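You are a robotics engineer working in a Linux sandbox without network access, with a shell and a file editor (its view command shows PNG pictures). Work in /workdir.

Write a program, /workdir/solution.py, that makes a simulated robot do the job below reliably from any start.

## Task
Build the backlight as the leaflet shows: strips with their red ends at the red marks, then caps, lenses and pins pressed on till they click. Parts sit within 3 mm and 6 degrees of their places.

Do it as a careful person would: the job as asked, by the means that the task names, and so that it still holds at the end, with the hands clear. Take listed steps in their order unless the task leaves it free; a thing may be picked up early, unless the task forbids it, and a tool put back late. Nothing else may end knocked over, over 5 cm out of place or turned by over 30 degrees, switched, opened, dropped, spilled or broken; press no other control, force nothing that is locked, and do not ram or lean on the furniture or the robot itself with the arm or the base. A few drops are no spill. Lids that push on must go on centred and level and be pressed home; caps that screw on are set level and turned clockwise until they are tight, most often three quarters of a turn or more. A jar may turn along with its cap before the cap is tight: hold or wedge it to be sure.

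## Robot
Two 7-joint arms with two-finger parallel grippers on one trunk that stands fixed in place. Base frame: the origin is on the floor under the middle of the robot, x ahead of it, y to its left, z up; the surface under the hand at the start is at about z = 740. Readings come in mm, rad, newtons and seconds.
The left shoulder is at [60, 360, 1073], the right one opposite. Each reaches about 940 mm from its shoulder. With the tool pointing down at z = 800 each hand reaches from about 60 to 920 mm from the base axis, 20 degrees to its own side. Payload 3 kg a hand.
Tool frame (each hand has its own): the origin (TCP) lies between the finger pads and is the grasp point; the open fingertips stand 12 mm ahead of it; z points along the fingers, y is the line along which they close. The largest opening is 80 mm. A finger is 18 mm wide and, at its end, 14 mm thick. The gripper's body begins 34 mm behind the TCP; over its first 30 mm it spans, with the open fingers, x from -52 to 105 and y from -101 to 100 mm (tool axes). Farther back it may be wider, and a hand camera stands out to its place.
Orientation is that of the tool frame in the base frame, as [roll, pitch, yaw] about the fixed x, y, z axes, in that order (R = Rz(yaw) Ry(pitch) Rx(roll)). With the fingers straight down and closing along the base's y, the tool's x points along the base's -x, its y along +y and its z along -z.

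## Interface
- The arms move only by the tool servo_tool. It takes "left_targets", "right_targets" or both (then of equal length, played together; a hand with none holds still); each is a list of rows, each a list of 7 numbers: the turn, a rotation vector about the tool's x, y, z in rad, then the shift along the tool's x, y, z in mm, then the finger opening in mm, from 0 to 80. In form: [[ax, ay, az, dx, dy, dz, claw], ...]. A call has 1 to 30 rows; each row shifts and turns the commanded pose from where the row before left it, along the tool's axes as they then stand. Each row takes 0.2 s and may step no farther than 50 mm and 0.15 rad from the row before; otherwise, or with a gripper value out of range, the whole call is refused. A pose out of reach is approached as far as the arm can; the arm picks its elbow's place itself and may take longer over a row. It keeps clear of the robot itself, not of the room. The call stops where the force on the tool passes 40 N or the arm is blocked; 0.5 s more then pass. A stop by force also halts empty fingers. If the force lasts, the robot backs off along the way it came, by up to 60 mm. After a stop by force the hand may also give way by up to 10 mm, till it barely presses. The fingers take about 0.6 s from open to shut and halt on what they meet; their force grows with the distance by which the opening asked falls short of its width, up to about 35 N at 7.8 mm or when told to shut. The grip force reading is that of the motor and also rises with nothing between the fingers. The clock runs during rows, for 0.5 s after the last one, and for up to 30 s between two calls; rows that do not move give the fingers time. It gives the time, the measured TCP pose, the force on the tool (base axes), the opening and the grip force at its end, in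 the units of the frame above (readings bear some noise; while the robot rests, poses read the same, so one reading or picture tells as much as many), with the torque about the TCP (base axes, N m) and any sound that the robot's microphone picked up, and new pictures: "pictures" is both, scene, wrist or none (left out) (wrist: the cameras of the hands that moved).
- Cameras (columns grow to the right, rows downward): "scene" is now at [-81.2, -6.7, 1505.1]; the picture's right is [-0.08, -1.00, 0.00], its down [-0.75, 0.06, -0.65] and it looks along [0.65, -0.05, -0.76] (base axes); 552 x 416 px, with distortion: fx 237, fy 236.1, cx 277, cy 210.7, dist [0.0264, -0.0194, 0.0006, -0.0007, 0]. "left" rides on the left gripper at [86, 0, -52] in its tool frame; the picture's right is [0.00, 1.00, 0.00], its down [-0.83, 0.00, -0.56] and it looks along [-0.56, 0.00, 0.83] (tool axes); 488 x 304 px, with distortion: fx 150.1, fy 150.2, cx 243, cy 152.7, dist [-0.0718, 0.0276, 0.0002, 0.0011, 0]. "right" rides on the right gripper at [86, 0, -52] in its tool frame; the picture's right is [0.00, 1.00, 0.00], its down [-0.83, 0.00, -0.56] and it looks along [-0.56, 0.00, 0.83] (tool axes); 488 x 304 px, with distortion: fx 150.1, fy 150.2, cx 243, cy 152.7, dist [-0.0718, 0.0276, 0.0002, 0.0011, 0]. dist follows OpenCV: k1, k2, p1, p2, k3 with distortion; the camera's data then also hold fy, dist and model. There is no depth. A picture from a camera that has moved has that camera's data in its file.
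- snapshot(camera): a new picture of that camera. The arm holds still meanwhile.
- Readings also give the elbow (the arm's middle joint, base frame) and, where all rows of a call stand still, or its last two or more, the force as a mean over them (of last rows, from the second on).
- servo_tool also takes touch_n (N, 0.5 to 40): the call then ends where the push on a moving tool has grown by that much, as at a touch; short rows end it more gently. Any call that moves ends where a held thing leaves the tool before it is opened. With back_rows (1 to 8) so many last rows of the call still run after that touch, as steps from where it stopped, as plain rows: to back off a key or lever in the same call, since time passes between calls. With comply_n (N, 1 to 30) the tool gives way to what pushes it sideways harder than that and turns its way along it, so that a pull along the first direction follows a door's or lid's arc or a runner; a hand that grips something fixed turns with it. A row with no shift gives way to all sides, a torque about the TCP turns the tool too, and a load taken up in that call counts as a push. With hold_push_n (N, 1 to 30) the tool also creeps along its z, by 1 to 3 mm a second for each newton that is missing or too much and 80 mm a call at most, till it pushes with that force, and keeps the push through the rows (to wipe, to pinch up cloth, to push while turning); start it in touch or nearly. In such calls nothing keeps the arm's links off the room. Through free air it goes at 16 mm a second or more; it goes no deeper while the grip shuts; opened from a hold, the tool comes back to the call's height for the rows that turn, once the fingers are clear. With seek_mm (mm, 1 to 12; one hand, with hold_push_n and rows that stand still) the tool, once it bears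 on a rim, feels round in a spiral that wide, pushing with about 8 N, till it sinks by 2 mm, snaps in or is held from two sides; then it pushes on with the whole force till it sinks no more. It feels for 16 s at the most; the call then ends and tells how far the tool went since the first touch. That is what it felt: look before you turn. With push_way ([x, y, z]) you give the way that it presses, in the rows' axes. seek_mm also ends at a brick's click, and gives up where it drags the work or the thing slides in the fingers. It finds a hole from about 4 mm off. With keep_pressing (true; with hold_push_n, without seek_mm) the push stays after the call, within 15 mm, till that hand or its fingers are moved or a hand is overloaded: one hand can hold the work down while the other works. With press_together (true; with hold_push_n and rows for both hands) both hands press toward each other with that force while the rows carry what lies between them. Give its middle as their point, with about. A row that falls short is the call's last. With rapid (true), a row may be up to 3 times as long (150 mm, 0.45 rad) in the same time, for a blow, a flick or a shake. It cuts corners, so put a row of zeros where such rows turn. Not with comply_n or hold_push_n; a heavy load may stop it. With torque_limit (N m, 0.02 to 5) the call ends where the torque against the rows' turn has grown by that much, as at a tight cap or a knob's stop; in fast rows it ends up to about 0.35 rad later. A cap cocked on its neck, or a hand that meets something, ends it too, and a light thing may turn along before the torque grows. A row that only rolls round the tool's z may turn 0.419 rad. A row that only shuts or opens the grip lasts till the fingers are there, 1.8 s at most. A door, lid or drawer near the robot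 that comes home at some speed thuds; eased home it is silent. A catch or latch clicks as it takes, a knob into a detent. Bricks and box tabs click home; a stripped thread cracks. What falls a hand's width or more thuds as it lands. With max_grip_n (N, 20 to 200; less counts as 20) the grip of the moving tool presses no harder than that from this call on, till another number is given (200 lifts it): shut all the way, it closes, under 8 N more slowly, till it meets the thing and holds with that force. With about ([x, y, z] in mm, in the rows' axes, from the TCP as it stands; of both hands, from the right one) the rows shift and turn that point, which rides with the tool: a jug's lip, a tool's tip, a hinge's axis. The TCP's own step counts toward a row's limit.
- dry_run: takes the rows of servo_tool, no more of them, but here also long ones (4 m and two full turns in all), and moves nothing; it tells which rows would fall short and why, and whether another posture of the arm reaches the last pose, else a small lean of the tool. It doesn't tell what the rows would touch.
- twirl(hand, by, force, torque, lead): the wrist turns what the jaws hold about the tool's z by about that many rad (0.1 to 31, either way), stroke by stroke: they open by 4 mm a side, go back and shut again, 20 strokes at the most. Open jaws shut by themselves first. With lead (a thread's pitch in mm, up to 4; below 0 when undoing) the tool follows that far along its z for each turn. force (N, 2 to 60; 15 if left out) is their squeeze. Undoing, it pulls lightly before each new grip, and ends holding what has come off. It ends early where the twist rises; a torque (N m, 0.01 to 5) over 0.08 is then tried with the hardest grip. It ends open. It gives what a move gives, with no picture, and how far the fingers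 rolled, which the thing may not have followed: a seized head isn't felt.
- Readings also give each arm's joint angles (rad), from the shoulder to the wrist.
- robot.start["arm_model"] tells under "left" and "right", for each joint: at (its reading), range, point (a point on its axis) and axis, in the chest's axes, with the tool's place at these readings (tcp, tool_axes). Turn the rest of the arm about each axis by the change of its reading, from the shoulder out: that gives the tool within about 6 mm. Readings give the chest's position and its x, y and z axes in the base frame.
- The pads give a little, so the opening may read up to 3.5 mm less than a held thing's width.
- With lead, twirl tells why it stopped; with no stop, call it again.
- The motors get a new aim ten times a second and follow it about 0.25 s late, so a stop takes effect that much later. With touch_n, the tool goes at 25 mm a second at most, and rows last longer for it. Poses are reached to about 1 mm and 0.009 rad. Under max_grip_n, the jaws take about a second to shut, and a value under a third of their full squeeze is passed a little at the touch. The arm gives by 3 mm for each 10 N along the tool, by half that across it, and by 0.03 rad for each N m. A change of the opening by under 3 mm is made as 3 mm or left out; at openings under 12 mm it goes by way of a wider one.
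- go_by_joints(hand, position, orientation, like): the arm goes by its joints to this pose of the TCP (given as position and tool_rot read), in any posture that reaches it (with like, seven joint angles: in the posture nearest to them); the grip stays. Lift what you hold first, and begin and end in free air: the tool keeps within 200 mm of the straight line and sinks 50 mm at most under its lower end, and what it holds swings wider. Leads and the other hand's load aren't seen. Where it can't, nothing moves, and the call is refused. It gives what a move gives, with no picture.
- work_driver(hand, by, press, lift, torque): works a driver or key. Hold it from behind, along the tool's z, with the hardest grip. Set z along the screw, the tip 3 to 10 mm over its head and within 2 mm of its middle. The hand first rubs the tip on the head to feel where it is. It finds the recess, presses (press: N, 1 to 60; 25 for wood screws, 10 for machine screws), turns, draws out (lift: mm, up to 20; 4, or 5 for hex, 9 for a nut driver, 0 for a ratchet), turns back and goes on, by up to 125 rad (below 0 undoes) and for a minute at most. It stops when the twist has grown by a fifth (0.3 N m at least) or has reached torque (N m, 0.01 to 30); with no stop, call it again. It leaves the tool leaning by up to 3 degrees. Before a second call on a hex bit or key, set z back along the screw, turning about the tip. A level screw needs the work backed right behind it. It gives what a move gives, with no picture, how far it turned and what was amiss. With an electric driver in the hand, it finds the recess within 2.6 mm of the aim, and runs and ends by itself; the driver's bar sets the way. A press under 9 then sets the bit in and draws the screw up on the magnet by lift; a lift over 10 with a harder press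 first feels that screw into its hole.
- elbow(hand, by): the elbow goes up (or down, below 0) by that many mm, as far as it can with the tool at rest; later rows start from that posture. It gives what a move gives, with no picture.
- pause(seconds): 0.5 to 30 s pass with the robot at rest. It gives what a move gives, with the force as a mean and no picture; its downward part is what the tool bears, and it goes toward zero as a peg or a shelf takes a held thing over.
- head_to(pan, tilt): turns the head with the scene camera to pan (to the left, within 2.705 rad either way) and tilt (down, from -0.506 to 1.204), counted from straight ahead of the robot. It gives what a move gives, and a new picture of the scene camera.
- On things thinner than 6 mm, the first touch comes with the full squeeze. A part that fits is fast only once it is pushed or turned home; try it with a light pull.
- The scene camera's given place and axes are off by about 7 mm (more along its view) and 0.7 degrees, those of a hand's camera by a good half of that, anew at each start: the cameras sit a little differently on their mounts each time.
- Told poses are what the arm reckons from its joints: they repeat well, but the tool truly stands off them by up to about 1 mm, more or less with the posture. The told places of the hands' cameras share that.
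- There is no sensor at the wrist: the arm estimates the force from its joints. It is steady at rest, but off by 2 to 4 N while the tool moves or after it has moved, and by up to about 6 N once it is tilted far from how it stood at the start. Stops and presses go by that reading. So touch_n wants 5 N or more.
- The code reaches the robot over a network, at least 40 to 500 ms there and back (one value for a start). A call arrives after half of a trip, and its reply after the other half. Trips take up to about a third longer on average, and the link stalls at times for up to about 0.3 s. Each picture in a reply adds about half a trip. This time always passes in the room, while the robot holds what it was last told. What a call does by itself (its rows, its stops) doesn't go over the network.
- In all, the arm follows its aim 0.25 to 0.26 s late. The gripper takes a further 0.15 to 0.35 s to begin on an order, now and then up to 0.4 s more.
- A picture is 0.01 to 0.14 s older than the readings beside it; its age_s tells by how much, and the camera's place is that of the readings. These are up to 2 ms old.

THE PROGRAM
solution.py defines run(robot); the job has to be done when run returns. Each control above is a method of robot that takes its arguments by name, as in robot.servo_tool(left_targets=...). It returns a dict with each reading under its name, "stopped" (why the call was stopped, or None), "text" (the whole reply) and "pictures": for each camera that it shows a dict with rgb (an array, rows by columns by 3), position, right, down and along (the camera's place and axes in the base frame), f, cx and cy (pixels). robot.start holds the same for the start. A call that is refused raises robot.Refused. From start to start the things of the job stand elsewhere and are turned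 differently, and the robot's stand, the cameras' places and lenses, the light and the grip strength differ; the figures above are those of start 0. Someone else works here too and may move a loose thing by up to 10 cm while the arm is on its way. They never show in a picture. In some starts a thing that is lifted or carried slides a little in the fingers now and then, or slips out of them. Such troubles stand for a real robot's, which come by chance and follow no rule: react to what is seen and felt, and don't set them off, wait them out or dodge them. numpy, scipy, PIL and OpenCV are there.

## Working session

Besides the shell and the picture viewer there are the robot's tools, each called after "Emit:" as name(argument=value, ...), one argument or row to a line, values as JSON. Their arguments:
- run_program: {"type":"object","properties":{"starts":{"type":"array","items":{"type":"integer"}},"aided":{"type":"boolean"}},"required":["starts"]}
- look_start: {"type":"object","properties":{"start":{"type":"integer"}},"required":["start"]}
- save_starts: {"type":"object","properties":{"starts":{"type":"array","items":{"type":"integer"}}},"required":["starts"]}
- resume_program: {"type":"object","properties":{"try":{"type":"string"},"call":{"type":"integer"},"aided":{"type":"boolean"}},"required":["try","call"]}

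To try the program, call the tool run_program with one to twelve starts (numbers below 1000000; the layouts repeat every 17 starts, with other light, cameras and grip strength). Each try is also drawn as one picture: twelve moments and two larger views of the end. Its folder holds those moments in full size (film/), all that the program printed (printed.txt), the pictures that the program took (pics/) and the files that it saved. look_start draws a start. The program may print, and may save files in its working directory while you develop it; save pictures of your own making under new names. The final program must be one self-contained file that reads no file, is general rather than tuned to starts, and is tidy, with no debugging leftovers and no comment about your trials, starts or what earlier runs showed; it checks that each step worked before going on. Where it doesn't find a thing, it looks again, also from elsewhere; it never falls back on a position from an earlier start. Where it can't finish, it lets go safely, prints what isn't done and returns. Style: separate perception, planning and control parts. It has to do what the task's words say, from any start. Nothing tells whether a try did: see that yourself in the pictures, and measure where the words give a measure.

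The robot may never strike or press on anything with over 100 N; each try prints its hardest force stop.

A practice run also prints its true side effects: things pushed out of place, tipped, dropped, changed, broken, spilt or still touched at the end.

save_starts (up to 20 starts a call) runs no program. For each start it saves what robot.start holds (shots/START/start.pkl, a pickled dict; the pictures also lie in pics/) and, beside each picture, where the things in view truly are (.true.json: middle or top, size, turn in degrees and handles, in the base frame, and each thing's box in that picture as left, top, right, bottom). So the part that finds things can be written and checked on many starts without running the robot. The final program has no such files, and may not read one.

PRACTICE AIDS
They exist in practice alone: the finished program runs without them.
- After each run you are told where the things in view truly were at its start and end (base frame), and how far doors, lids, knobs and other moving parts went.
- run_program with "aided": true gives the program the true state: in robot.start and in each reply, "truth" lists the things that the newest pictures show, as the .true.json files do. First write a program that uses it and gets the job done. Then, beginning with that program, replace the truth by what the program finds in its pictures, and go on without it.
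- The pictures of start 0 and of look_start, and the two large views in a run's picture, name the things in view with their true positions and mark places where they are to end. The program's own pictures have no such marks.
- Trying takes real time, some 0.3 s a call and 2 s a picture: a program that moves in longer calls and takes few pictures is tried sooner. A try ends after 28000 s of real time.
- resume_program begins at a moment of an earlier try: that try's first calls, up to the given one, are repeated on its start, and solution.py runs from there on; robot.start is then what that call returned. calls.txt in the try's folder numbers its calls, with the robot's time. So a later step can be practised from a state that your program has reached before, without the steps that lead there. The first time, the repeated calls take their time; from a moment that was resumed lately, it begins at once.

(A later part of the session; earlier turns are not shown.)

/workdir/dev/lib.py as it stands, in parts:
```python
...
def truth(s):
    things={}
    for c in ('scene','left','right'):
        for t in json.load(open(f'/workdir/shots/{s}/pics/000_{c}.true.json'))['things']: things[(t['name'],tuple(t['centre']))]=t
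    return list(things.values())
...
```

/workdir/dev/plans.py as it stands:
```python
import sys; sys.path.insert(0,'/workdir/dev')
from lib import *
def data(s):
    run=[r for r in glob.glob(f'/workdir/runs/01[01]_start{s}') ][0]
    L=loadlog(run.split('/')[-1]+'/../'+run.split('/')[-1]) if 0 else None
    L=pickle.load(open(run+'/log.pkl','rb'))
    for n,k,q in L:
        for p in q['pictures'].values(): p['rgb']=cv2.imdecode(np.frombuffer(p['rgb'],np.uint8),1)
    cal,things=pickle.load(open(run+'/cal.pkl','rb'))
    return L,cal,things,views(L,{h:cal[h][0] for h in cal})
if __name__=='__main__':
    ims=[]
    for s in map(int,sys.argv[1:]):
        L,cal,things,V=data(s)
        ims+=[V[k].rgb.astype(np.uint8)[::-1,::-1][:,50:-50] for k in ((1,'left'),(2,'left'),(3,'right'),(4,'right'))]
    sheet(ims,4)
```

```bash
cd /workdir && cat src/c3_planner.py src/d_arm.py
```

```text
@dataclass
class Transfer:
    """How a thing is taken, how the tool will lean at the put, and whether that is at a seat.

    hold is the thing's frame in the tool's; spare is how much deeper than pick
    the fingers should go if they find room.
    """
    side: str
    pick: Pose
    hold: Frame
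    width: float
    opening: float
    put_lean: float
    seating: bool = True
    spare: float = 0.0


class Planner:
    """Chooses poses and routes that the arms can reach and that touch nothing."""

    YAWS = np.arange(0, 360, 15) * DEG
    LEAN_RANGE = (-50 * DEG, 35 * DEG)
    LEAN_OVER_HOLDER = 41 * DEG
    TRAVEL_HEIGHT = 46.0
    DETOUR_COST = 5.0
    PARKING = vec(380, 520, 220)
    STATIONS = ((690, 420), (660, 120), (420, 120), (430, 420))

    def __init__(self, scene, arms, without=None):
        self.scene, self.arms = scene, arms
        self.relief = Relief(scene.table, scene.pieces(without))
        self._hole_costs = {}

    def _turn_cost(self, side, yaw):
        pose = self.arms[side].pose
        return 0.2 * abs(yaw - pose.yaw) + (apart(pose.position, self.parking(side).position) < 20)

    def _pose(self, side, grip, target, yaw, lean):
        return Pose.placing(grip, target, self.arms[side].reach.wound(target, yaw), lean)

    def _effort(self, side, pose, opening, width=None):
        reach = self.arms[side].reach
        strain = reach.strain(pose)
        across = (-reach.mirror * pose.frame([(0, 0, 0), (0, 0, -250)])[:, 1]).max()
        trespass = max(0.0, across - 120) / 100 + max(0.0, across - 280) / 20
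        return strain + trespass + crowding(self.relief, pose, opening, width) if np.isfinite(strain) else strain

    # Ways and views

    def route(self, side, goal, load):
        """A safe way from where an arm stands to the goal, with load's points in its hand, or None."""
        arm = self.arms[side]
        points = np.vstack([BODY_POINTS, finger_points(round(arm.opening))[::3], load])

        def lifted(pose):
            return pose.raised(max(0.0, self.scene.table + self.TRAVEL_HEIGHT - pose.frame(points)[:, 2].min()))

        def safe(way):
            steps = [step for a, b in zip(way, way[1:]) for step in a.steps_to(b, 15, 0.1)]
            return all(arm.reach.strain(step, 1) < np.inf and self.relief.clears(step.frame(points), 6, 1.5)
                       for step in steps)

        ends = [lifted(arm.pose), lifted(goal)]
        for radii, leaning, rise in itertools.product(((900,), (640,), (540, 500), (450,)), (1, 0), (0, 70, 160)):
            first, last = (arm.reach.within(end, *radii).raised(rise) for end in ends)
            vias = [first, lifted(replace(first, lean=leaning * first.lean)),
                    lifted(replace(last, lean=leaning * last.lean)), last]
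            way = [ends[0], *vias, ends[1]]
            if safe(way):
                return way + [goal]
        return None

    def parking(self, side):
        """Where an arm is out of the other one's way."""
        return Pose(self.PARKING * (1, self.arms[side].reach.mirror, 1) + self.scene.table * UP, 0.0)

    def stations(self, side, turn):
        """Poses that overlook an arm's half of the table; each turn has other ones."""
        mirror = self.arms[side].reach.mirror
        shift, yaw = (55 * heading(2.4 * turn), 25 * DEG * np.sin(2 * turn)) if turn else (np.zeros(3), 0.0)
        poses = [self._pose(side, CAMERA, vec(x, mirror * y, self.scene.table + 280) + shift, mirror * yaw, -18 * DEG)
                 for x, y in self.STATIONS]
        choices = [[self.arms[side].reach.within(pose, radius) for radius in (900, 680, 640, 600)] for pose in poses]
        usable = [[pose for pose in choice if self._effort(side, pose, 40) < np.inf] for choice in choices]
        return [choice[0] for choice in usable if choice]

    def look(self, side, target, distance, slant=0.0, yaws=YAWS):
        """The cost and the pose of a clear view of a point, from about that distance and angle off the vertical."""
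        def ray(yaw, off):
            return heading(yaw) * np.sin(slant + off) - UP * np.cos(slant + off)

        def pose(yaw, off, aside, length):
            return self._pose(side, CAMERA, target - length * ray(yaw, off), yaw, slant + off + aside - CAMERA_TILT)

        def further_cost(choice):
            sight_line = target - np.arange(22, choice[3], 3)[:, None] * ray(*choice[:2])
            return self._effort(side, pose(*choice).raised(-12), 40) if self.relief.clears(sight_line, 3, 0) else np.inf

        candidates = [(self._turn_cost(side, self.arms[side].reach.wound(target, yaw)) + abs(off) / 8
                       + abs(aside - 12) / 20 + further * 4, (yaw, off * DEG, aside * DEG, distance * (1 + further)))
                      for yaw in yaws for off in (0, -12, 12, 24, 36) for aside in (0, 12, 24)
                      for further in (0, 0.2, 0.5)]
        cost, choice = cheapest(candidates, further_cost)
        return cost, choice and pose(*choice)

    def calibration_looks(self, side):
        """Views of the chassis from several sides and distances."""
        chassis, reach = self.scene.chassis, self.arms[side].reach
        looks = [self.look(side, chassis((x, 0, FLOOR_HEIGHT)), distance, slant * DEG,
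                           reach.outward(chassis.origin) + (reach.mirror * turn + vec(0, -15, 15)) * DEG)
                 for x, distance, slant, turn in ((0, 270, 4, 0), (-70, 170, 0, 45), (-70, 150, 24, 0),
                                                  (40, 170, 0, -30), (-60, 170, 0, -90))]
        return [pose for _, pose in looks if pose]

    def bench(self, near, room=45):
        """Free places on the table, each with a cost for its distance and for being close to the edge."""
        places = self.scene.bare_table * (1, 1, 0) + self.scene.table * UP
        places = places[self.relief.under(places, room) < self.scene.table + 1]
        return [(apart(place, near) / 120 + max(0, 120 - self.scene.inland(place)) / 40, place) for place in places]

    def probe(self, side):
        """A pose in which the shut fingertips would just touch a free place on the table, or None."""
        reach = self.arms[side].reach
        poses = [(cost, Pose(place + FINGER_TIP * UP, reach.outward(place)))
                 for cost, place in self.bench(self.scene.chassis.origin, 60)]
        return cheapest(poses, lambda pose: self._effort(side, pose.raised(1), 0))[1]

    # Strips

    @staticmethod
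    def _strip_grips():
        """The cost of each way of holding a strip, with its frame in the tool's, its width and the bite it lacks."""
        for turn, lean in itertools.product(vec(0, 180, 90, -90) * DEG, vec(0, -10, 10, -20, 20) * DEG):
            across = abs(np.sin(turn)) < 0.5
            if across:
                for offset, spare in itertools.product((0, -18, 18, -45, 45, -64, 64, -100, 100, 125), (0, 1.5, 3)):
                    tool = Pose(vec(offset, 0, 7.5 + spare), turn, lean)
                    yield (abs(lean) * 7 + abs(offset) / 30 + spare ** 2 * (0.6 + abs(offset) / 60),
                           tool.frame.inverse(), 2 * STRIP_HALF[1], spare)
            for spare in (0, 2):
                tool = Pose.placing(FINGER_TIP * UP, vec(PLUG[0], 0, 1 + spare + FINGER_HALF_WIDTH * abs(np.sin(lean))),
                                    turn, lean)
                yield (abs(lean) * 14 + 6 + spare, tool.frame.inverse(),
                       2 * PLUG_HALF_WIDTH if across else PLUG_SPAN[1] - PLUG_SPAN[0], spare)

    def strip_transfer(self, strip):
        """The best way to take a strip, by its edges or its plug, that is to be laid on a bare rib, or None."""
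        def further_cost(choice):
            side, hold, width, opening, _ = choice
            effort = self._effort(side, self.laying(side, hold, strip), opening, width)
            return effort + self.rib(side, hold, width)[0] if np.isfinite(effort) else effort

        _, choice = cheapest([(cost + gap_cost, (side, hold, width, width + 2 * gap, spare))
                              for side in self.arms for cost, hold, width, spare in self._strip_grips()
                              for gap_cost, gap in ((0, 7), (2, 3.5))], further_cost)
        if choice is None:
            return None
        side, hold, width, opening, spare = choice
        pick = self.laying(side, hold, strip)
        return Transfer(side, pick, hold, width, opening, pick.lean, spare=spare)

    def laying(self, side, hold, place):
        """The pose that brings a strip, held like that, to a place, as nearly as a level closing line allows."""
        tool = place @ hold.inverse()
        pose = Pose.near(tool, self.arms[side].reach.wound(tool.origin, bearing(tool.axes[:, 1]) - np.pi / 2))
        grip = hold.inverse()(FINGER_TIP * UP) * (1, 0, 0)
        return Pose.placing(hold(grip), place(grip), pose.yaw, pose.lean)

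    def rib(self, side, hold, width):
        """The cost of the best bare rib for a strip held like that, and its seat with the tool's pose.

        Far ribs come first, so that no strip is carried over a laid one.
        """
        chassis, rack = self.scene.chassis, self.scene.furniture.get("rack", self.scene.chassis)
        face = grid(np.arange(-STRIP_HALF[0], STRIP_HALF[0], 3), (-STRIP_HALF[1] - 2, STRIP_HALF[1] + 2), 0)
        seats = sorted((seat for seat in self.scene.open_seats(None)
                        if self.relief.clears(chassis(seat.point + face.reshape(-1, 3)), 0, 1)),
                       key=lambda seat: -apart(chassis(seat.point), rack.origin))
        candidates = [(0.5 * rank, (seat, self.laying(side, hold, chassis @ Frame(seat.point))))
                      for rank, seat in enumerate(seats)]
        return cheapest(candidates, lambda pair: 1.5 * self._effort(side, pair[1], width + 6, width))

    # Caps, lenses and pins

    def part_transfer(self, part):
        """The best way to bring a part to a seat, or else one step nearer to that, or None."""
        cost, transfer = self._transfer(part, True)
        if cost > self.DETOUR_COST:
            detour_cost, detour = self._transfer(part, False)
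            if detour:
                detour_cost += self.place(detour.side, part, detour.hold, detour.put_lean)[0]
            if detour_cost + self.DETOUR_COST < cost:
                return detour
        return transfer

    def _handlings(self, part, advance):
        """The cost, yaw, pick lean and put lean of each way of handling a part.

        To advance is to seat an upright part, to stand up a lying one and to
        lay down an inverted one; else the part is only moved to a better place.
        """
        level = part.upright or part.inverted
        if part.upright or not advance:
            for yaw, lean in itertools.product(self.YAWS, (0, -10, 10, -20, 20, -30, 30)):
                skew = 0.0 if level else 3 * abs(np.sin(2 * yaw)) + 2 * abs(np.sin(yaw))
                yield abs(lean) / 8 + skew, yaw + part.yaw * (not level), lean * DEG, lean * DEG
            return
        turns = (itertools.product(self.YAWS, (np.pi / 2, -np.pi / 2)) if level
                 else [(part.yaw, part.tilt), (part.yaw + np.pi, -part.tilt)])
        low, high = self.LEAN_RANGE
        for (yaw, turn), lean in itertools.product(turns, np.linspace(low, high, 18)):
            put_lean = np.clip(lean + turn, low, self.LEAN_OVER_HOLDER if part.kind is PIN else high)
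            short = abs(lean + turn - put_lean) / DEG
            if short < (6 if part.kind is PIN else 11):
                yield short / 4 + abs(lean + put_lean) / (30 * DEG), yaw, lean, put_lean

    @staticmethod
    def _grips(part, yaw, lean, put_lean, seating):
        """A part's width between the pads, and the costs of some points of the tool at which its centre may be held."""
        turn = Frame(axes=Pose(np.zeros(3), yaw, lean).frame.axes.T @ part.frame.axes)
        points = turn(np.vstack([ring(radius, height, 72) for radius, height, _ in part.kind.profile]))
        low, high = points[:, 1].min(), points[:, 1].max()
        contacts = [points[abs(points[:, 1] - extreme) < 0.13] for extreme in (low, high)]
        put = Part.at(part.kind, Pose(np.zeros(3), 0, put_lean).frame @ turn)
        grips = []
        for x in (0, -1.5, 1.5, -3, 3, -5, 5, -7, 7):
            column = []
            for z in np.arange(6, 15, 0.5):
                grip = vec(x, -(low + high) / 2, z)
                bite = min(pad_margin(grip + contact).max() for contact in contacts)
                room = part.clearance + tip_height(grip, lean)
                drop = max(0.0, 0.5 - put.clearance - tip_height(grip, put_lean))
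                if bite > 1.8 and room > (1.3 if seating else 0.45) and drop < 5:
                    column.append((0.6 * max(0, 5 - bite) + 0.03 * x * x + 0.1 * abs(room - 3)
                                   + 0.6 * max(0, 1.5 - room) + 0.4 * drop, grip))
            grips += [min(column, key=lambda pair: pair[0]), column[-1]] if column else []
        return round(high - low), grips

    def _transfer(self, part, advance):
        seating = advance and part.upright
        level = part.upright or part.inverted
        grips = functools.lru_cache(None)(lambda *angles: self._grips(part, *angles, seating))
        seat_cost = functools.lru_cache(None)(lambda side, lean, *grip: self.seat(side, part.kind, vec(*grip), lean)[0])
        candidates = []
        for side, (cost, yaw, lean, put_lean) in itertools.product(self.arms, self._handlings(part, advance)):
            rough = self._pose(side, vec(0, 0, 10), part.centre, yaw, lean)
            if np.isfinite(self.arms[side].reach.strain(rough, 1)):
                if advance and part.kind is PIN and not seating:
                    cost += self._hole_cost(side, put_lean)
                width, points = grips(0.0 if level else yaw, lean, put_lean)
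                candidates += [(cost + grip_cost + gap_cost + self._turn_cost(side, rough.yaw),
                                (side, yaw, lean, put_lean, grip, width, width + 2 * gap))
                               for grip_cost, grip in points for gap_cost, gap in ((0, 6), (1, 4), (3, 2.5))]

        def further_cost(choice):
            side, yaw, lean, put_lean, grip, width, opening = choice
            effort = self._effort(side, self._pose(side, grip, part.centre, yaw, lean), opening, width)
            return effort + seat_cost(side, put_lean, *grip) if seating and np.isfinite(effort) else effort

        cost, choice = cheapest(candidates, further_cost)
        if choice is None:
            return cost, None
        side, yaw, lean, put_lean, grip, width, opening = choice
        pick = self._pose(side, grip, part.centre, yaw, lean)
        return cost, Transfer(side, pick, pick.frame.inverse() @ part.frame, width, opening, put_lean, seating)

    def _effort_over(self, side, place, yaw, lean):
        """A rough measure for handling a part at a place."""
        return self._effort(side, self._pose(side, FINGER_TIP * UP, place + 8 * UP, yaw, lean), 30)

    def _hole_cost(self, side, lean):
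        if (side, lean) not in self._hole_costs:
            self._hole_costs[side, lean] = min((self._effort_over(side, hole, yaw, lean)
                                                for hole in self.scene.free_holes() for yaw in self.YAWS), default=np.inf)
        return self._hole_costs[side, lean]

    def seat(self, side, kind, grip, lean):
        """The cost of the best open seat for a part held like that, and that seat with the tool's pose."""
        chassis = self.scene.chassis
        candidates = []
        for seat, yaw in itertools.product(self.scene.open_seats(kind), self.YAWS):
            pose = self._pose(side, grip, chassis(seat.point), yaw, lean)
            poor_view = (abs(chassis.inverse()(pose.frame(CAMERA))[:2]) - (90, 50)).clip(0).sum() / 60
            candidates.append((poor_view + self._turn_cost(side, pose.yaw), (seat, pose)))
        return cheapest(candidates, lambda pair: 1.5 * self._effort(side, pair[1], round(2 * kind.radius + 8)))

    def place(self, side, part, hold, lean):
        """The cost of the place from which a part is best taken on, and that place with the tool's pose.

        An upright pin goes into a hole of the holder, all else onto the table.
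        """
        put = Part.at(part.kind, Pose(np.zeros(3), 0, lean).frame @ hold)
        height = max(put.clearance, 0.5 - tip_height(hold.origin, lean))
        places = ([(0.0, hole) for hole in self.scene.free_holes()] if part.kind is PIN and put.upright
                  else self.bench(part.centre))
        low, high = self.LEAN_RANGE

        @functools.lru_cache(None)
        def onward_cost(taker, next_lean):
            if put.upright:
                return self.seat(taker, part.kind, vec(0, 0, 10), next_lean)[0]
            return self._hole_cost(taker, self.LEAN_OVER_HOLDER if next_lean < 0 else low) if part.kind is PIN else 0.0

        @functools.lru_cache(None)
        def next_cost(index, top_toward):
            if put.upright:
                ways = itertools.product(self.YAWS[::3], (0.0, -10 * DEG))
            elif put.inverted:
                ways = itertools.product(self.YAWS[::3], (low, high))
            else:
                ways = [(top_toward, low), (top_toward + np.pi, high)]
            return min(onward_cost(taker, way[1]) + 2 * (taker != side) + self._effort_over(taker, places[index][1], *way)
                       for way in ways for taker in self.arms)

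        def pose_at(index, yaw):
            return self._pose(side, hold.origin, places[index][1] + height * UP, yaw, lean)

        def further_cost(choice):
            index, yaw = choice
            effort = self._effort(side, pose_at(index, yaw), 32)
            top_toward = 0.0 if put.upright or put.inverted else yaw + put.yaw
            return effort + next_cost(index, top_toward) if np.isfinite(effort) else effort

        cost, choice = cheapest([(cost + 0.5 * self._turn_cost(side, self.arms[side].reach.wound(place, yaw)), (index, yaw))
                                 for index, (cost, place) in enumerate(places) for yaw in self.YAWS], further_cost)
        return cost, choice and (places[choice[0]][1], pose_at(*choice))


# =============================================================================
# Control
# =============================================================================

class Setback(Exception):
    """A step did not work; the job takes stock and tries again."""


@dataclass
class Load:
    """What a hand holds: a strip (part None) or a part, with its frame in the tool's."""
    part: Part
    hold: Frame
    transfer: Transfer

    @property
    def points(self):
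        return self.hold(np.vstack(self.part.kind.pieces if self.part else STRIP_PIECES))


class Arm:
    """One arm: turns routes of poses into rows and keeps its latest readings."""

    LONGEST_ROW = 47.0
    WIDEST_TURN = 0.14
    SETTLING_ROWS = 3
    GIVE_DOWNWARD, GIVE_SIDEWAYS, OUTWARD_CREEP = 0.4, 0.08, 0.08

    def __init__(self, robot, side):
        self.robot, self.side = robot, side
        self.optics, self.reach = Optics(), Reach(robot.start, side)
        self.reading = robot.start
        self.claw = min(self.opening, 80.0)
        self.load = None
        self._start_afresh()

    @property
    def tool(self):
        turn = Rotation.from_euler("xyz", self.reading[f"{self.side}_tool_rot"])
        return Frame(self.reading[f"{self.side}_position"], turn.as_matrix())

    @property
    def opening(self):
        return float(self.reading[f"{self.side}_opening"])

    @property
    def force(self):
        return vec(*self.reading[f"{self.side}_contact_force"])

    @property
    def stands(self):
        """Where the tool is, as against where it was sent."""
        return Pose.near(self.tool, self.pose.yaw)

    @property
    def clicked(self):
        return any(sound in self.reading["text"].partition("heard")[2] for sound in ("snap", "click"))

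    @property
    def load_points(self):
        return self.load.points if self.load else np.zeros((0, 3))

    def _start_afresh(self):
        """After a stop, the next rows start from where the tool stands."""
        self.aim = self.tool
        roll = self.reach.mirror * self.reading[f"{self.side}_joint angles"][6]
        self.pose = Pose.near(self.aim, self.reach.outward(self.aim.origin) + roll)

    def move(self, *route, claw=None, pace=LONGEST_ROW, rest=0, pictures=None, **options):
        """Follows the route and then rests for some rows; returns why it stopped, or None."""
        self.claw = self.claw if claw is None else float(np.clip(claw, 0, 80))
        steps, here = [], self.pose
        for goal in route:
            if not np.allclose([*goal.position, goal.yaw, goal.lean], [*here.position, here.yaw, here.lean],
                               rtol=0, atol=1e-4):
                steps += here.steps_to(goal, pace, self.WIDEST_TURN)
                here = goal
        steps += [None] * max(rest, not steps)
        for first in range(0, len(steps), 30):
            rows = []
            for pose in steps[first:first + 30]:
                row = Frame() if pose is None else self.aim.inverse() @ pose.frame
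                rows.append([*Rotation.from_matrix(row.axes).as_rotvec().tolist(), *row.origin.tolist(), self.claw])
                if pose is not None:
                    self.aim, self.pose = pose.frame, pose
            if pictures and first + 30 >= len(steps):
                options["pictures"] = pictures
            self.reading = self.robot.servo_tool(**{f"{self.side}_targets": rows}, **options)
            stopped = self.reading["stopped"] or ("out of reach" if "out of reach" in self.reading["text"] else None)
            if stopped or "hold_push_n" in options:
                self._start_afresh()
            if self.load and self.opening < 3:
                self.load = None
                raise Setback(f"the {self.side} hand lost its load")
            if stopped:
                return stopped
        return None

    def travel(self, route, **options):
        """Follows a route through free air and makes sure that the tool has arrived."""
        for _ in range(3):
            if len(route) > 1 and self.reach.swivel(self.tool, self.reading[f"{self.side}_elbow"]) > 25 * DEG:
                self.reading = self.robot.elbow(hand=self.side, by=300)
            stopped = self.move(*route, rest=self.SETTLING_ROWS, **options)
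            if stopped and stopped != "out of reach":
                raise Setback(f"the {self.side} arm stopped on its way: {stopped}")
            miss = route[-1].frame.inverse() @ self.tool
            if np.linalg.norm(miss.origin) < 2.5 and Rotation.from_matrix(miss.axes).magnitude() < 0.025:
                return
            if np.linalg.norm(miss.origin) > 25:
                break
            self.move(rest=self.SETTLING_ROWS)
            self._start_afresh()
            route = route[-1:]
        raise Setback(f"the {self.side} arm did not arrive")

    def look(self, route, **options):
        """Follows a route and returns the hand camera's view from its end."""
        self.travel(route, pictures="wrist", **options)
        pictures = self.reading["pictures"]
        if self.side not in pictures:
            pictures = self.robot.snapshot(camera=self.side)["pictures"]
        return View(pictures[self.side], self.optics, self.tool, self.opening, self.load_points)

    def rise(self, height):
        """Goes straight up, out of any touch."""
        self.move(self.pose.raised(height), pace=20, rest=self.SETTLING_ROWS)
        self._start_afresh()

    def lower(self, goal, beyond=0.0):
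        """Goes down to the goal, or that far beyond it, unless it touches first.

        The way is corrected by what the tool now stands off its aim, and ends
        in a straight descent.  Returns how far above the goal the tool ends.
        """
        stands = self.stands
        aim = Pose(goal.position + self.pose.position - stands.position,
                   goal.yaw + self.pose.yaw - stands.yaw, goal.lean + self.pose.lean - stands.lean)
        above = aim.raised(0.7 * max(0.0, self.pose.position[2] - aim.position[2]))
        stopped = self.move(above, aim.raised(-beyond), pace=4, rest=1, touch_n=6)
        # The force reading drifts while the tool moves, so an early stop is tried once more.
        if stopped and self.height_over(goal) > 3:
            self.move(self.pose.raised(-self.height_over(goal) - beyond), pace=3, rest=1, touch_n=6)
        return self.height_over(goal)

    def height_over(self, pose):
        return self.tool.origin[2] - pose.position[2]

    def take(self, part, transfer):
        """From above the pick, goes down and shuts the fingers on a part or a strip."""
        if self.lower(transfer.pick, transfer.spare) > 2:
            raise Setback("the fingers met something on their way down")
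        hold = Frame(self.tool.inverse()(transfer.pick.position) * (1, 0, 1)) @ transfer.hold
        self.move(claw=0, rest=2)
        if self.opening < 3 or transfer.seating and not -4.5 < self.opening - transfer.width < 1:
            self.release(transfer.opening)
            raise Setback("the fingers did not find what was seen")
        self.load = Load(part, hold, transfer)

    def release(self, opening):
        self.load = None
        self.move(claw=opening, rest=1)
        self.rise(30)

    def bear_down(self, force):
        """From a touch, presses straight down with nearly that force; returns whether something clicked.

        The arm tends outward as it presses, so it is held back and gives way to what it feels from the side.
        """
        depth = (force - self.force[2]) * self.GIVE_DOWNWARD
        inward = -self.OUTWARD_CREEP * heading(self.reach.outward(self.pose.position))
        aside = self.GIVE_SIDEWAYS * self.force * (1, 1, 0)
        self.move(self.pose.moved(depth * (inward - UP) + aside), pace=3, rest=1)
        return self.clicked

    def ease_off(self):
        """Takes back the push; returns whether something has clicked meanwhile."""
        self.move(self.stands, pace=8, rest=1)
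        return self.clicked

    def feel_in(self):
        """Feels round for the hole or the stud under the load; returns whether something clicked."""
        self.move(rest=5, hold_push_n=12, seek_mm=3)
        return self.clicked
```

```bash
cd /workdir && cat src/e_job.py; cat dev/lib.py
```

```text
# =============================================================================
# The job
# =============================================================================

class Job:
    """Works through the leaflet's steps; after a setback it takes stock and goes on."""

    STAGES = (None, CAP, LENS, PIN)
    PATIENCE = 7
    HOVER = 22.0
    CLOSE_LOOK = 125.0

    def __init__(self, robot):
        self.scene = Scene()
        self.arms = {side: Arm(robot, side) for side in ("left", "right")}
        self.surveys = 0
        self.attempts = []

    def build(self):
        if self.persevere(self.get_ready, lambda: all(arm.optics.calibrated for arm in self.arms.values())):
            all(self.finish_stage(kind) for kind in self.STAGES)

    def persevere(self, step, done, limit=PATIENCE):
        """Repeats a step until done() holds, taking stock after each setback; returns whether it came to hold."""
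        setbacks, upset = 0, False
        for _ in range(3 * limit):
            if done() or setbacks > limit:
                break
            try:
                if upset:
                    self.take_stock()
                upset = False
                step()
            except Setback as setback:
                print(f"Trying again: {setback}.")
                setbacks, upset = setbacks + 1, True
                self.get_clear()
        return done()

    def finish_stage(self, kind):
        for _ in range(3):
            while self.scene.open_seats(kind):
                count = len(self.scene.open_seats(kind))
                if not self.persevere(lambda: self.advance(kind), lambda: len(self.scene.open_seats(kind)) < count):
                    return False
            if self.confirm(kind):
                return True
        return False

    def advance(self, kind):
        """One pick, unless a hand is loaded already, and one put."""
        if not any(arm.load for arm in self.arms.values()):
            self.fetch_part(kind) if kind else self.fetch_strip()
        for arm in self.arms.values():
            if arm.load and not arm.load.transfer.seating:
                self.set_down(arm)
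            elif arm.load:
                self.seat_part(arm) if kind else self.lay_strip(arm)

    # Getting about

    def plan(self, without=None):
        return Planner(self.scene, self.arms, without)

    def way(self, arm, goal):
        """A route to the goal, with the other arm out of the way."""
        for other in self.arms.values():
            if other is not arm:
                self.park(other)
        return self.route(arm, goal)

    def route(self, arm, goal):
        load = arm.load_points
        if arm.load and not arm.load.part:
            load = np.vstack([load, load + 15 * UP])
        route = goal and self.plan().route(arm.side, goal, load)
        if not route:
            raise Setback(f"the {arm.side} arm finds no way")
        return route

    def park(self, arm):
        parking = self.plan().parking(arm.side)
        if np.linalg.norm(arm.pose.position - parking.position) > 20:
            arm.travel(self.route(arm, parking))

    def look_at(self, arm, point, distance=CLOSE_LOOK, slant=0.0, yaws=Planner.YAWS):
        _, pose = self.plan().look(arm.side, point, distance, slant, yaws)
        return arm.look(self.way(arm, pose))

    def nearest_arm(self, point):
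        plan = self.plan()
        return min(self.arms.values(), key=lambda arm: plan.look(arm.side, point, self.CLOSE_LOOK)[0]
                   + apart(point, arm.reach.shoulder) / 100)

    def get_clear(self):
        """Lifts the hands out of the work."""
        for arm in self.arms.values():
            with contextlib.suppress(Setback):
                if arm.pose.position[2] < self.scene.table + 120:
                    arm.rise(45)
                    arm.move(arm.reach.within(arm.pose, 640), rest=1)

    def wind_up(self):
        """Lets go of what is still held, clears the hands and tells what isn't done."""
        for step in (self.let_go, self.park):
            for arm in self.arms.values():
                try:
                    step(arm)
                except Setback as setback:
                    print(f"While clearing up: {setback}.")
                    self.get_clear()
        undone = [str(seat) for seat in self.scene.seats if not seat.filled]
        print("Not done: " + ", ".join(undone) if undone else "The backlight is built.")

    def let_go(self, arm):
        """Puts a load back where it came from."""
        if arm.load:
            transfer = arm.load.transfer
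            arm.travel(self.way(arm, transfer.pick.raised(self.HOVER)))
            arm.lower(transfer.pick, beyond=1)
            arm.release(transfer.opening)

    # Taking stock

    def overlook(self, arm):
        return [arm.look(self.way(arm, pose), claw=None if arm.load else 30)
                for pose in self.plan().stations(arm.side, self.surveys)]

    def take_stock(self):
        """Surveys the whole table, each time from other places; returns each arm's views."""
        views = {}
        for side, arm in self.arms.items():
            views[side] = self.overlook(arm)
            if not arm.optics.calibrated:
                balance_colours(views[side], self.scene.table)
        self.surveys += 1
        self.scene.survey(views["left"] + views["right"])
        if "chassis" not in self.scene.furniture:
            raise Setback("the chassis is not in sight")
        return views

    def get_ready(self):
        """Finds everything, feels for the table's height and calibrates the hand cameras on the chassis."""
        views = self.take_stock()
        self.feel_table(self.arms["right"])
        for side in ("right", "left"):
            arm = self.arms[side]
            views[side] += [arm.look(self.way(arm, pose), claw=50) for pose in self.plan().calibration_looks(side)]
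            chassis = calibrate(views[side], Frame.level((*self.scene.chassis.origin[:2], self.scene.table),
                                                         self.scene.chassis.yaw))
            if chassis is None:
                raise Setback(f"the {side} camera's views of the chassis don't agree")
        self.scene.survey(views["left"] + views["right"])

    def feel_table(self, arm):
        touch = self.plan().probe(arm.side)
        arm.travel(self.way(arm, touch and touch.raised(25)), claw=13)
        height = arm.lower(touch, beyond=15)
        arm.rise(30)
        if abs(height) > 14:
            raise Setback("the table is not where it was expected")
        self.scene.table += height

    def track_chassis(self, view):
        chassis = self.scene.track_chassis(view)
        if chassis is None:
            raise Setback("the chassis is not where it was")
        return chassis

    def confirm(self, kind):
        """Looks over the seats of one kind; those seen to be empty count as open again."""
        seats = [seat for seat in self.scene.seats if seat.kind is kind]
        unseen = list(seats)

        def look():
            point = self.scene.chassis(unseen[0].point * (0.8, 0.5, 1))
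            view = self.look_at(self.nearest_arm(point), point, 200)
            self.track_chassis(view)
            for seat in [seat for seat in unseen if apart(self.scene.chassis(seat.point), view.camera.origin) < 170]:
                filled = self.scene.shows_filled(view, seat)
                if filled is not None:
                    seat.filled = bool(filled)
                    unseen.remove(seat)

        self.persevere(look, lambda: not unseen, 2)
        return all(seat.filled for seat in seats)

    def tried(self, point):
        return sum(apart(point, other) < 15 for other in self.attempts)

    # Strips

    def choose_strip(self):
        """The strip to take next, with the way to take it; what lies on top or over the chassis goes first."""
        def rank(strip):
            in_the_way = self.scene.over_chassis(strip(np.vstack(STRIP_PIECES))).any()
            return (self.tried(strip.origin) + 3 * self.scene.buried(strip) - 2 * in_the_way,
                    apart(strip.origin, self.scene.chassis.origin))

        for strip in sorted(self.scene.strips, key=rank):
            transfer = self.plan(strip).strip_transfer(strip)
            if transfer:
                return strip, transfer
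        raise Setback("no strip that can be taken is in sight")

    def fetch_strip(self):
        strip, transfer = self.choose_strip()
        self.attempts.append(strip.origin)
        arm = self.arms[transfer.side]
        view = arm.look(self.way(arm, transfer.pick.raised(30)), claw=transfer.opening)
        seen = fit_strip([view], strip, (3, 3, 1, 0.02, 0.01, 0.02))
        if seen is None:
            raise Setback("a strip is not where it was")
        transfer.pick = self.plan().laying(arm.side, transfer.hold, seen)
        arm.take(None, transfer)
        self.scene.forget(strip)

    def lay_strip(self, arm):
        width = arm.load.transfer.width
        _, choice = self.plan().rib(arm.side, arm.load.hold, width)
        if choice is None:
            self.let_go(arm)
            raise Setback("no rib can be reached with the strip")
        seat, put = choice
        for height in (50, 20):
            view = arm.look(self.way(arm, put.raised(height)) if height > 30 else [put.raised(height)])
            hold = strip_in_hand(view, arm.load.hold)
            if hold is None:
                self.let_go(arm)
                raise Setback("the strip has shifted in the hand")
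            arm.load.hold = hold
            put = self.plan().laying(arm.side, hold, self.track_chassis(view) @ Frame(seat.point))
        if arm.lower(put, beyond=1.5) > 2:
            raise Setback("the strip did not go over its studs")
        arm.release(width + 6)
        view = self.look_at(arm, self.scene.chassis(seat.point), 170)
        seat.filled = True
        self.track_chassis(view)
        if not self.scene.shows_filled(view, seat):
            seat.filled = False
            raise Setback("the strip does not lie flat on its rib")

    # Caps, lenses and pins

    def choose_part(self, kind):
        """The most promising part; from afar a lens and a pin may be taken for each other."""
        def doubt(part):
            return self.tried(part.centre) + 1.5 * (part.kind is not kind) + 0.5 * (not part.upright)

        parts = [part for part in self.scene.parts if part.kind is kind
                 or CAP not in (kind, part.kind) and not self.tried(part.centre)]
        if not parts:
            raise Setback(f"no loose {kind.name} is in sight")
        return min(parts, key=lambda part: (doubt(part), apart(part.centre, self.scene.chassis.origin)))

    def examine(self, views, part):
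        """Replaces a part in the scene by what these close views show."""
        self.scene.forget(part)
        sightings = identify(views, part, 6)
        if min(sighting.quality for sighting in sightings) < 0.35:
            raise Setback(f"a {part.kind.name} is not where it was")
        part = self.scene.settle(sightings, self.scene.ground())
        self.scene.parts.append(part)
        return part

    def inspect(self, arm, part):
        """Looks closely at a part and its neighbours; returns the part, or None if it is gone, and the views."""
        views = [self.look_at(arm, part.centre)]
        self.scene.review(views[0], part.centre, 50)
        near = [other for other in self.scene.parts
                if (other.kind is CAP) == (part.kind is CAP) and apart(other.centre, part.centre) < 30]
        if not near:
            return None, views
        part = min(near, key=lambda other: apart(other.centre, part.centre))
        if not part.upright and not part.inverted:
            yaws = part.yaw + (np.pi / 2 if part.kind is PIN else 0) + vec(0, -20, 20, 180, 160, 200) * DEG
            _, pose = self.plan().look(arm.side, part.centre, 110, 30 * DEG, yaws)
            if pose:
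                views.append(arm.look(self.way(arm, pose)))
                part = self.examine(views, part)
        return part, views

    def fetch_part(self, kind):
        part = self.choose_part(kind)
        self.attempts.append(part.centre)
        part, views = self.inspect(self.nearest_arm(part.centre), part)
        for _ in range(3):
            if part is None or part.kind is not kind:
                return
            transfer = self.plan(part).part_transfer(part)
            if transfer is None:
                raise Setback(f"a {kind.name} can't be taken")
            arm, planned = self.arms[transfer.side], part
            if views[0].optics is not arm.optics:
                views = [self.look_at(arm, part.centre)]
            hover = arm.look(self.way(arm, transfer.pick.raised(self.HOVER)), claw=transfer.opening)
            part = self.examine(views + [hover], part)
            if (part.kind is kind and np.linalg.norm(part.centre - planned.centre) < 2
                    and part.frame.axis @ planned.frame.axis > np.cos(8 * DEG)):
                break
            views.append(hover)
        else:
            raise Setback(f"the views of a {kind.name} don't agree")
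        transfer.pick = transfer.pick.moved(part.centre - planned.centre)
        arm.take(part, transfer)
        self.scene.forget(part)

    def seat_part(self, arm):
        part, grip, transfer = arm.load.part, arm.load.hold.origin, arm.load.transfer
        _, choice = self.plan().seat(arm.side, part.kind, grip, transfer.put_lean)
        if choice is None:
            transfer.seating = False
            raise Setback(f"no seat can be reached with the {part.kind.name}")
        seat, put = choice
        transfer.seating = False
        route = self.way(arm, put.raised(self.HOVER))
        for _ in range(2):
            chassis = self.track_chassis(arm.look(route))
            put = Pose.placing(grip, chassis(seat.point), put.yaw, put.lean)
            if self.press_home(arm, put):
                seat.filled = True
                return arm.release(transfer.width + 8)
            route = [put.raised(self.HOVER)]
        raise Setback(f"the {part.kind.name} did not click")

    @staticmethod
    def press_home(arm, put):
        """Sets the load on its seat and, once it is in, presses ever harder; returns whether it clicked."""
        def is_in():
            return arm.height_over(put) < 2.6

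        arm.lower(put, beyond=1)
        clicked = False
        for effort in (lambda: arm.bear_down(13),) * 3 + (arm.feel_in,):
            clicked = effort()
            if clicked or is_in():
                break
        if not clicked and arm.height_over(put) < 3.5:
            clicked = any(arm.bear_down(force) for force in (25, 33, 37, 38, 46))
        return arm.ease_off() or clicked

    def set_down(self, arm):
        """Puts a part down in its new attitude, on a place that a look has shown to be free."""
        part, transfer = arm.load.part, arm.load.transfer
        _, choice = self.plan().place(arm.side, part, arm.load.hold, transfer.put_lean)
        if choice is None:
            self.let_go(arm)
            raise Setback(f"there is no place for the {part.kind.name}")
        place, put = choice
        view = self.look_at(arm, place)
        self.scene.review(view, place, 50)
        in_holder = place[2] > self.scene.table + 1
        seen = find_hole(view, place) if in_holder else place
        if seen is None or not (in_holder or is_table(view.colours(place + ring(15, 0))).mean() > 0.7):
            raise Setback(f"the place for the {part.kind.name} is not free")
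        put = put.moved(seen - place)
        arm.travel(self.way(arm, put.raised(self.HOVER)))
        arm.lower(put, beyond=0.5)
        part = Part.at(part.kind, arm.tool @ arm.load.hold)
        arm.release(transfer.width + 12)
        self.scene.parts.append(replace(part, centre=seen + part.clearance * UP))


def run(robot):
    job = Job(robot)
    try:
        job.build()
    finally:
        job.wind_up()
import glob,pickle,json,sys,time
_src=''.join(open(f).read() for f in sorted(glob.glob('/workdir/src/*.py')))
open('/tmp/_all.py','w').write(_src)
sys.path.insert(0,'/tmp')
from _all import *
import _all; sys.modules['solmod']=_all
np.set_printoptions(precision=2, suppress=True, linewidth=170)
def mkview(r,h,optics): return View(r['pictures'][h],optics,Frame(r[h+'_position'],Rotation.from_euler('xyz',r[h+'_tool_rot']).as_matrix()),r[h+'_opening'])
def truth(s):
    things={}
    for c in ('scene','left','right'):
        for t in json.load(open(f'/workdir/shots/{s}/pics/000_{c}.true.json'))['things']: things[(t['name'],tuple(t['centre']))]=t
    return list(things.values())
def draw(view,items,k=3,crop=None):
    im=cv2.resize(view.rgb.clip(0,255).astype(np.uint8),None,fx=k,fy=k,interpolation=cv2.INTER_CUBIC)
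    for j,(frame,of) in enumerate(items):
        o=of(frame.inverse()(view.camera.origin)); P=frame(o.points)
        if not len(P): continue
        vis,found,n,off=view.find_edges(P,o,frame.axes,2); px=view.project(P)
        for p,a,b,d in zip(px,vis,found,off):
            if a: cv2.circle(im,tuple(((p+.5)*k*16).astype(int).tolist()),16,(0,255,0) if b and abs(d)<.7 else (255,0,255),-1,cv2.LINE_AA,4)
    if crop is not None:
        c=view.project(crop[0]); r=crop[1]
        im=cv2.getRectSubPix(im,(int(2*r*k),int(2*r*k)),tuple(((c+.5)*k).tolist()))
    return im
def sheet(ims,cols,path='/workdir/v/a.png'):
    H=max(i.shape[0] for i in ims);W=max(i.shape[1] for i in ims)
    ims=[cv2.copyMakeBorder(i,0,H-i.shape[0],0,W-i.shape[1],0) for i in ims]
    while len(ims)%cols: ims.append(ims[0]*0)
    cv2.imwrite(path,np.vstack([np.hstack(ims[i:i+cols]) for i in range(0,len(ims),cols)])[...,::-1])
def loadlog(run):
    L=pickle.load(open(glob.glob(f'/workdir/runs/{run}*/log.pkl')[0],'rb'))
    for n,k,q in L:
        for p in q['pictures'].values():
            if isinstance(p['rgb'],bytes): p['rgb']=cv2.imdecode(np.frombuffer(p['rgb'],np.uint8),1)
    return L

def views(L,optics):
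    out={}; last=None
    for i,(n,k,q) in enumerate(L):
        if 'clock' in q: last=q
        for h in ('left','right'):
            if h in q['pictures']: out[i,h]=mkview({**last,'pictures':q['pictures']},h,optics[h])
    return out
from scipy.optimize import least_squares
def dims(V,model,par,sig={},reaches=(3,2,1.5,1.5)):
    """model(p,view)->[(frame,outline)] with a point count that is stable under small changes"""
    names=list(par); x=np.array([par[n] for n in names],float); x0=x.copy(); S=np.array([sig.get(n,3.) for n in names])
    for reach in reaches:
        J=[];M=[];G=[]
        for v in V:
            items=model(dict(zip(names,x)),v); alts=[model(dict(zip(names,x+1e-4*e)),v) for e in np.eye(len(x))]
            for j,(f,o) in enumerate(items):
                if not len(o.points) or any(len(a[j][1].points)!=len(o.points) for a in alts): continue
                P=f(o.points); vis,found,n,off=v.find_edges(P,o,f.axes,reach); b=v.project(P)
                J.append(np.array([((v.project(a[j][0](a[j][1].points))-b)*n).sum(1)*1e4 for a in alts]).T[found]); M.append(off[found])
        J=np.vstack(J);M=np.concatenate(M); d=np.zeros(len(x))
        for sc in (1.5,.8,.4,.4):
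            w=1/(1+((M-J@d)/sc)**2)/.25; H=(J.T*w)@J+np.diag(1/S**2); d=np.linalg.solve(H,(J.T*w)@M-(x-x0)/S**2)
        x=x+d
    sd=np.sqrt(np.diag(np.linalg.inv(H)))
    print(' '.join(f'{n}={a:.2f}±{b:.2f}' for n,a,b in zip(names,x,sd)),'n',len(M),'med',np.median(abs(M-J@d)).round(2))
    return dict(zip(names,x))

def recal(run):
    """optics, scene after the calibration of a run of the whole job"""
    import os
    c=f'/tmp/cal_{run}.pkl'
    L=loadlog(run)
    if os.path.exists(c): return (L,*pickle.load(open(c,'rb')))
    import re
    D=open(f'/workdir/runs/{run}/detail.txt').read()
    m=re.findall(r'\[(\d+)\|[\d.]+\] SURVEY table ([\d.]+)',D); n,table=int(m[1][0]),float(m[1][1])
    O={h:Optics() for h in ('left','right')}; V=views(L[:n+1],O); V={k:v for k,v in V.items() if k[0]>0}
    by={h:[v for (i,s),v in V.items() if s==h] for h in O}
    for h in O: balance_colours(by[h][:4],740)
    sc=Scene(); sc.furniture=find_furniture(by['left'][:4]+by['right'][:4],740); sc.table=table
    for h in O: calibrate(by[h],Frame.level((*sc.chassis.origin[:2],table),sc.chassis.yaw))
    sc.survey(by['left']+by['right'])
    pickle.dump((O,sc),open(c,'wb')); return L,O,sc
```

```bash
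cd /workdir && cat dev/lay.py | head -20; ls runs | tail -20; ls shots; python3 - <<'E'
import sys; sys.path.insert(0,'dev')
from lib import *
for s in range(17):
    T=truth(s); c=[t for t in T if 'chassis' in t['name']][0]; print(s,c['name'],c['centre'],c['yaw'],end=' | ')
print(); print({t['name'] for t in T}); print(T[0])
E
tail -30 runs/012_start0/detail.txt | cut -c1-200
```

```text
import sys; sys.path.insert(0,'/workdir/dev')
from plans import *
def things_of(s):
    try:
        run=glob.glob(f'/workdir/runs/01[01]_start{s}')[0]
        cal,things=pickle.load(open(run+'/cal.pkl','rb'))
    except Exception as e:
        T={}
        for r in glob.glob(f'/workdir/runs/0[01][0-9]_start{s}/log.pkl'):
            if int(r.split('/')[-2][:3]) not in (11,8): continue
            for n,k,q in pickle.load(open(r,'rb'))[:14]:
                for t in q.get('truth') or []: T.setdefault((t['name'],round(t['centre'][0]/6),round(t['centre'][1]/6)),t)
        for t in truth(s): T.setdefault((t['name'],round(t['centre'][0]/6),round(t['centre'][1]/6)),t)
        things=list(T.values())
    out=[]
    for t in things:
        if not any(o['name']==t['name'] and apart(o['centre'],t['centre'])<5 for o in out): out.append(t)
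    return out
if __name__=='__main__':
    ims=[]
010_start1
010_start14
010_start16
010_start2
011_start0
011_start10
011_start11
011_start12
011_start13
011_start15
011_start4
011_start5
011_start6
011_start7
011_start8
011_start9
012_start0
012_start14
012_start3
012_start6
0
1
10
11
12
13
14
15
16
2
3
4
5
6
7
8
9
0 backlight chassis [563.0, -34.0, 750.0] 17.0 | 1 backlight chassis [501.0, -53.0, 750.0] 11.0 | 2 backlight chassis [694.0, -14.0, 750.0] 89.0 | 3 backlight chassis [607.0, 89.0, 750.0] -87.0 | 4 backlight chassis [641.0, -55.0, 750.0] -96.0 | 5 backlight chassis [614.0, -8.0, 750.0] -93.0 | 6 backlight chassis [570.0, -6.0, 750.0] -28.0 | 7 backlight chassis [532.0, -157.0, 750.0] 174.0 | 8 backlight chassis [620.0, 20.0, 750.0] 8.0 | 9 backlight chassis [608.0, -80.0, 750.0] 2.0 | 10 backlight chassis [654.0, 39.0, 750.0] -27.0 | 11 backlight chassis [636.0, -151.0, 750.0] 173.0 | 12 backlight chassis [583.0, 1.0, 750.0] -18.0 | 13 backlight chassis [619.0, -9.0, 750.0] -93.0 | 14 backlight chassis [694.0, -2.0, 750.0] -170.0 | 15 backlight chassis [612.0, 7.0, 750.0] -91.0 | 16 backlight chassis [713.0, -3.0, 750.0] -94.0 | 
{'backlight chassis', 'diode strip', 'support pin', 'retaining cap', 'diode lens'}
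{'name': 'backlight chassis', 'centre': [713.0, -3.0, 750.0], 'size': [344.0, 208.0, 21.0], 'yaw': -94.0, 'tilt': 0, 'foot_top_z': [740.0, 761.0], 'box': [269, 103, 405, 173]}
[494|1528.5] !! Trying again: the left arm finds no way.
[507|1559.5] SURVEY table 741.1 {'chassis': (569.0, -39.0, 17), 'leaflet': (864.0, -52.0, 6), 'holder': (679.0, 271.0, 0), 'board': (712.0, -411.0, 163), 'rack': (673.0, -272.0, 0)} strips 0 {'cap': 0
[510|1584.7]   examine 2 lens[680.3 401.1 745. ] t0 y0 q [0.92, 0.95] T lens d[-1.3 -2.1 -1. ] t0 y23.0
[510|1584.7] INSPECT left lens[680.3 401.1 745. ] t0 y0 T lens d[-1.3 -2.1 -1. ] t0 y23.0
[511|1587.6]   examine 3 lens[680.3 401.2 744.9] t0 y0 q [0.94, 0.96, 0.9] T lens d[-1.3 -2.2 -0.9] t0 y23.0
[512|1590.7]   lower left (680,401,754.4 y-15 l0) over -0.1 xy [0.4 0.2] yaw -0.1 F 0.0 
[513|1592.3]   grip 16.7 [ 0.3 -0.4  9.4] seating
[514|1596.0]       >  L17 [518.8, -89.9, 799.6] F[-1.1, -0.4, -1.6] op16.7/34.7 {'pictures': 'wrist'} left hand out of reach, approached as far as the arm can: row 13 (row 13: joint 1, 2 at its end (1
[514|1596.0] !! Trying again: the left arm did not arrive.
[528|1630.2] SURVEY table 741.1 {'chassis': (569.0, -39.0, 17), 'leaflet': (864.0, -52.0, 6), 'holder': (679.0, 271.0, 0), 'board': (712.0, -411.0, 163), 'rack': (673.0, -272.0, 0)} strips 0 {'cap': 0
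[530|1654.4]   chassis (array([569.9, -40.5, 741.3]), 16.9)
[531|1657.0]   lower left (511,-121,767.8 y-105 l0) over 1.2 xy [ 0.4 -0.1] yaw 0.17 F 1.7 touch
[532|1658.1]   bear 11 -> [-1.9, 0.3, 7.6] over 1.1  
[533|1659.5]   bear 22 -> [-4.2, 1.8, 15.6] over 1.0  
[534|1660.8]   bear 29 -> [-6.6, 4.5, 23.6] over 0.9  
[535|1662.2]   bear 35 -> [-8.6, 6.9, 29.6] over 0.7  
[536|1663.7]   bear 3 -> [-1.4, 0.8, 12.8] over 0.8  
[536|1663.7] !! Trying again: the lens did not click.
[550|1697.3] SURVEY table 741.1 {'chassis': (569.0, -39.0, 17), 'leaflet': (860.0, -48.0, 4), 'holder': (678.0, 271.0, 0), 'board': (712.0, -411.0, 163), 'rack': (673.0, -272.0, 0)} strips 0 {'cap': 0
[554|1729.7]   lower left (680,400,754.6 y0 l0) over -0.0 xy [0.3 0.4] yaw 0.32 F 0.4 
[557|1737.5] INSPECT left pin[791.4 378.  745.1] t0 y0 T lens d[-0.4 -2.  -1.1] t0 y-75.0
[559|1747.6]   examine 2 lens[719.2 161.7 745.2] t0 y0 q [0.92, 0.94] T lens d[-0.2 -1.7 -1.2] t0 y164.0
[559|1747.6] INSPECT left lens[719.2 161.7 745.2] t0 y0 T lens d[-0.2 -1.7 -1.2] t0 y164.0
[560|1750.4]   examine 3 lens[719.4 161.7 745.3] t0 y0 q [0.95, 0.95, 0.93] T lens d[-0.4 -1.7 -1.3] t0 y164.0
[561|1753.7]   lower left (719,162,754.8 y-45 l0) over -0.5 xy [-0.3 -0.6] yaw -0.01 F 1.5 
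[562|1755.3]   grip 16.7 [0.2 0.6 9. ] seating
[563|1758.1]       >  L13 [532.0, -87.8, 802.4] F[0.1, -1.7, -1.0] op16.7/34.9 {'pictures': 'wrist'} left hand out of reach, approached as far as the arm can: row 9 (row 9: joint 1, 2 at its end (1 is
[563|1758.1] !! Trying again: the left arm did not arrive.
[568|1767.8]   lower left (719,162,754.8 y-45 l0) over -0.9 xy [-0.2 -0.6] yaw -0.3 F -0.3 
[571|1774.9] !! Not done: lens at (-80, -60), lens at (-80, 0), lens at (-80, 60), lens at (0, 60), pin at (-40, 30), pin at (40, -30)
```

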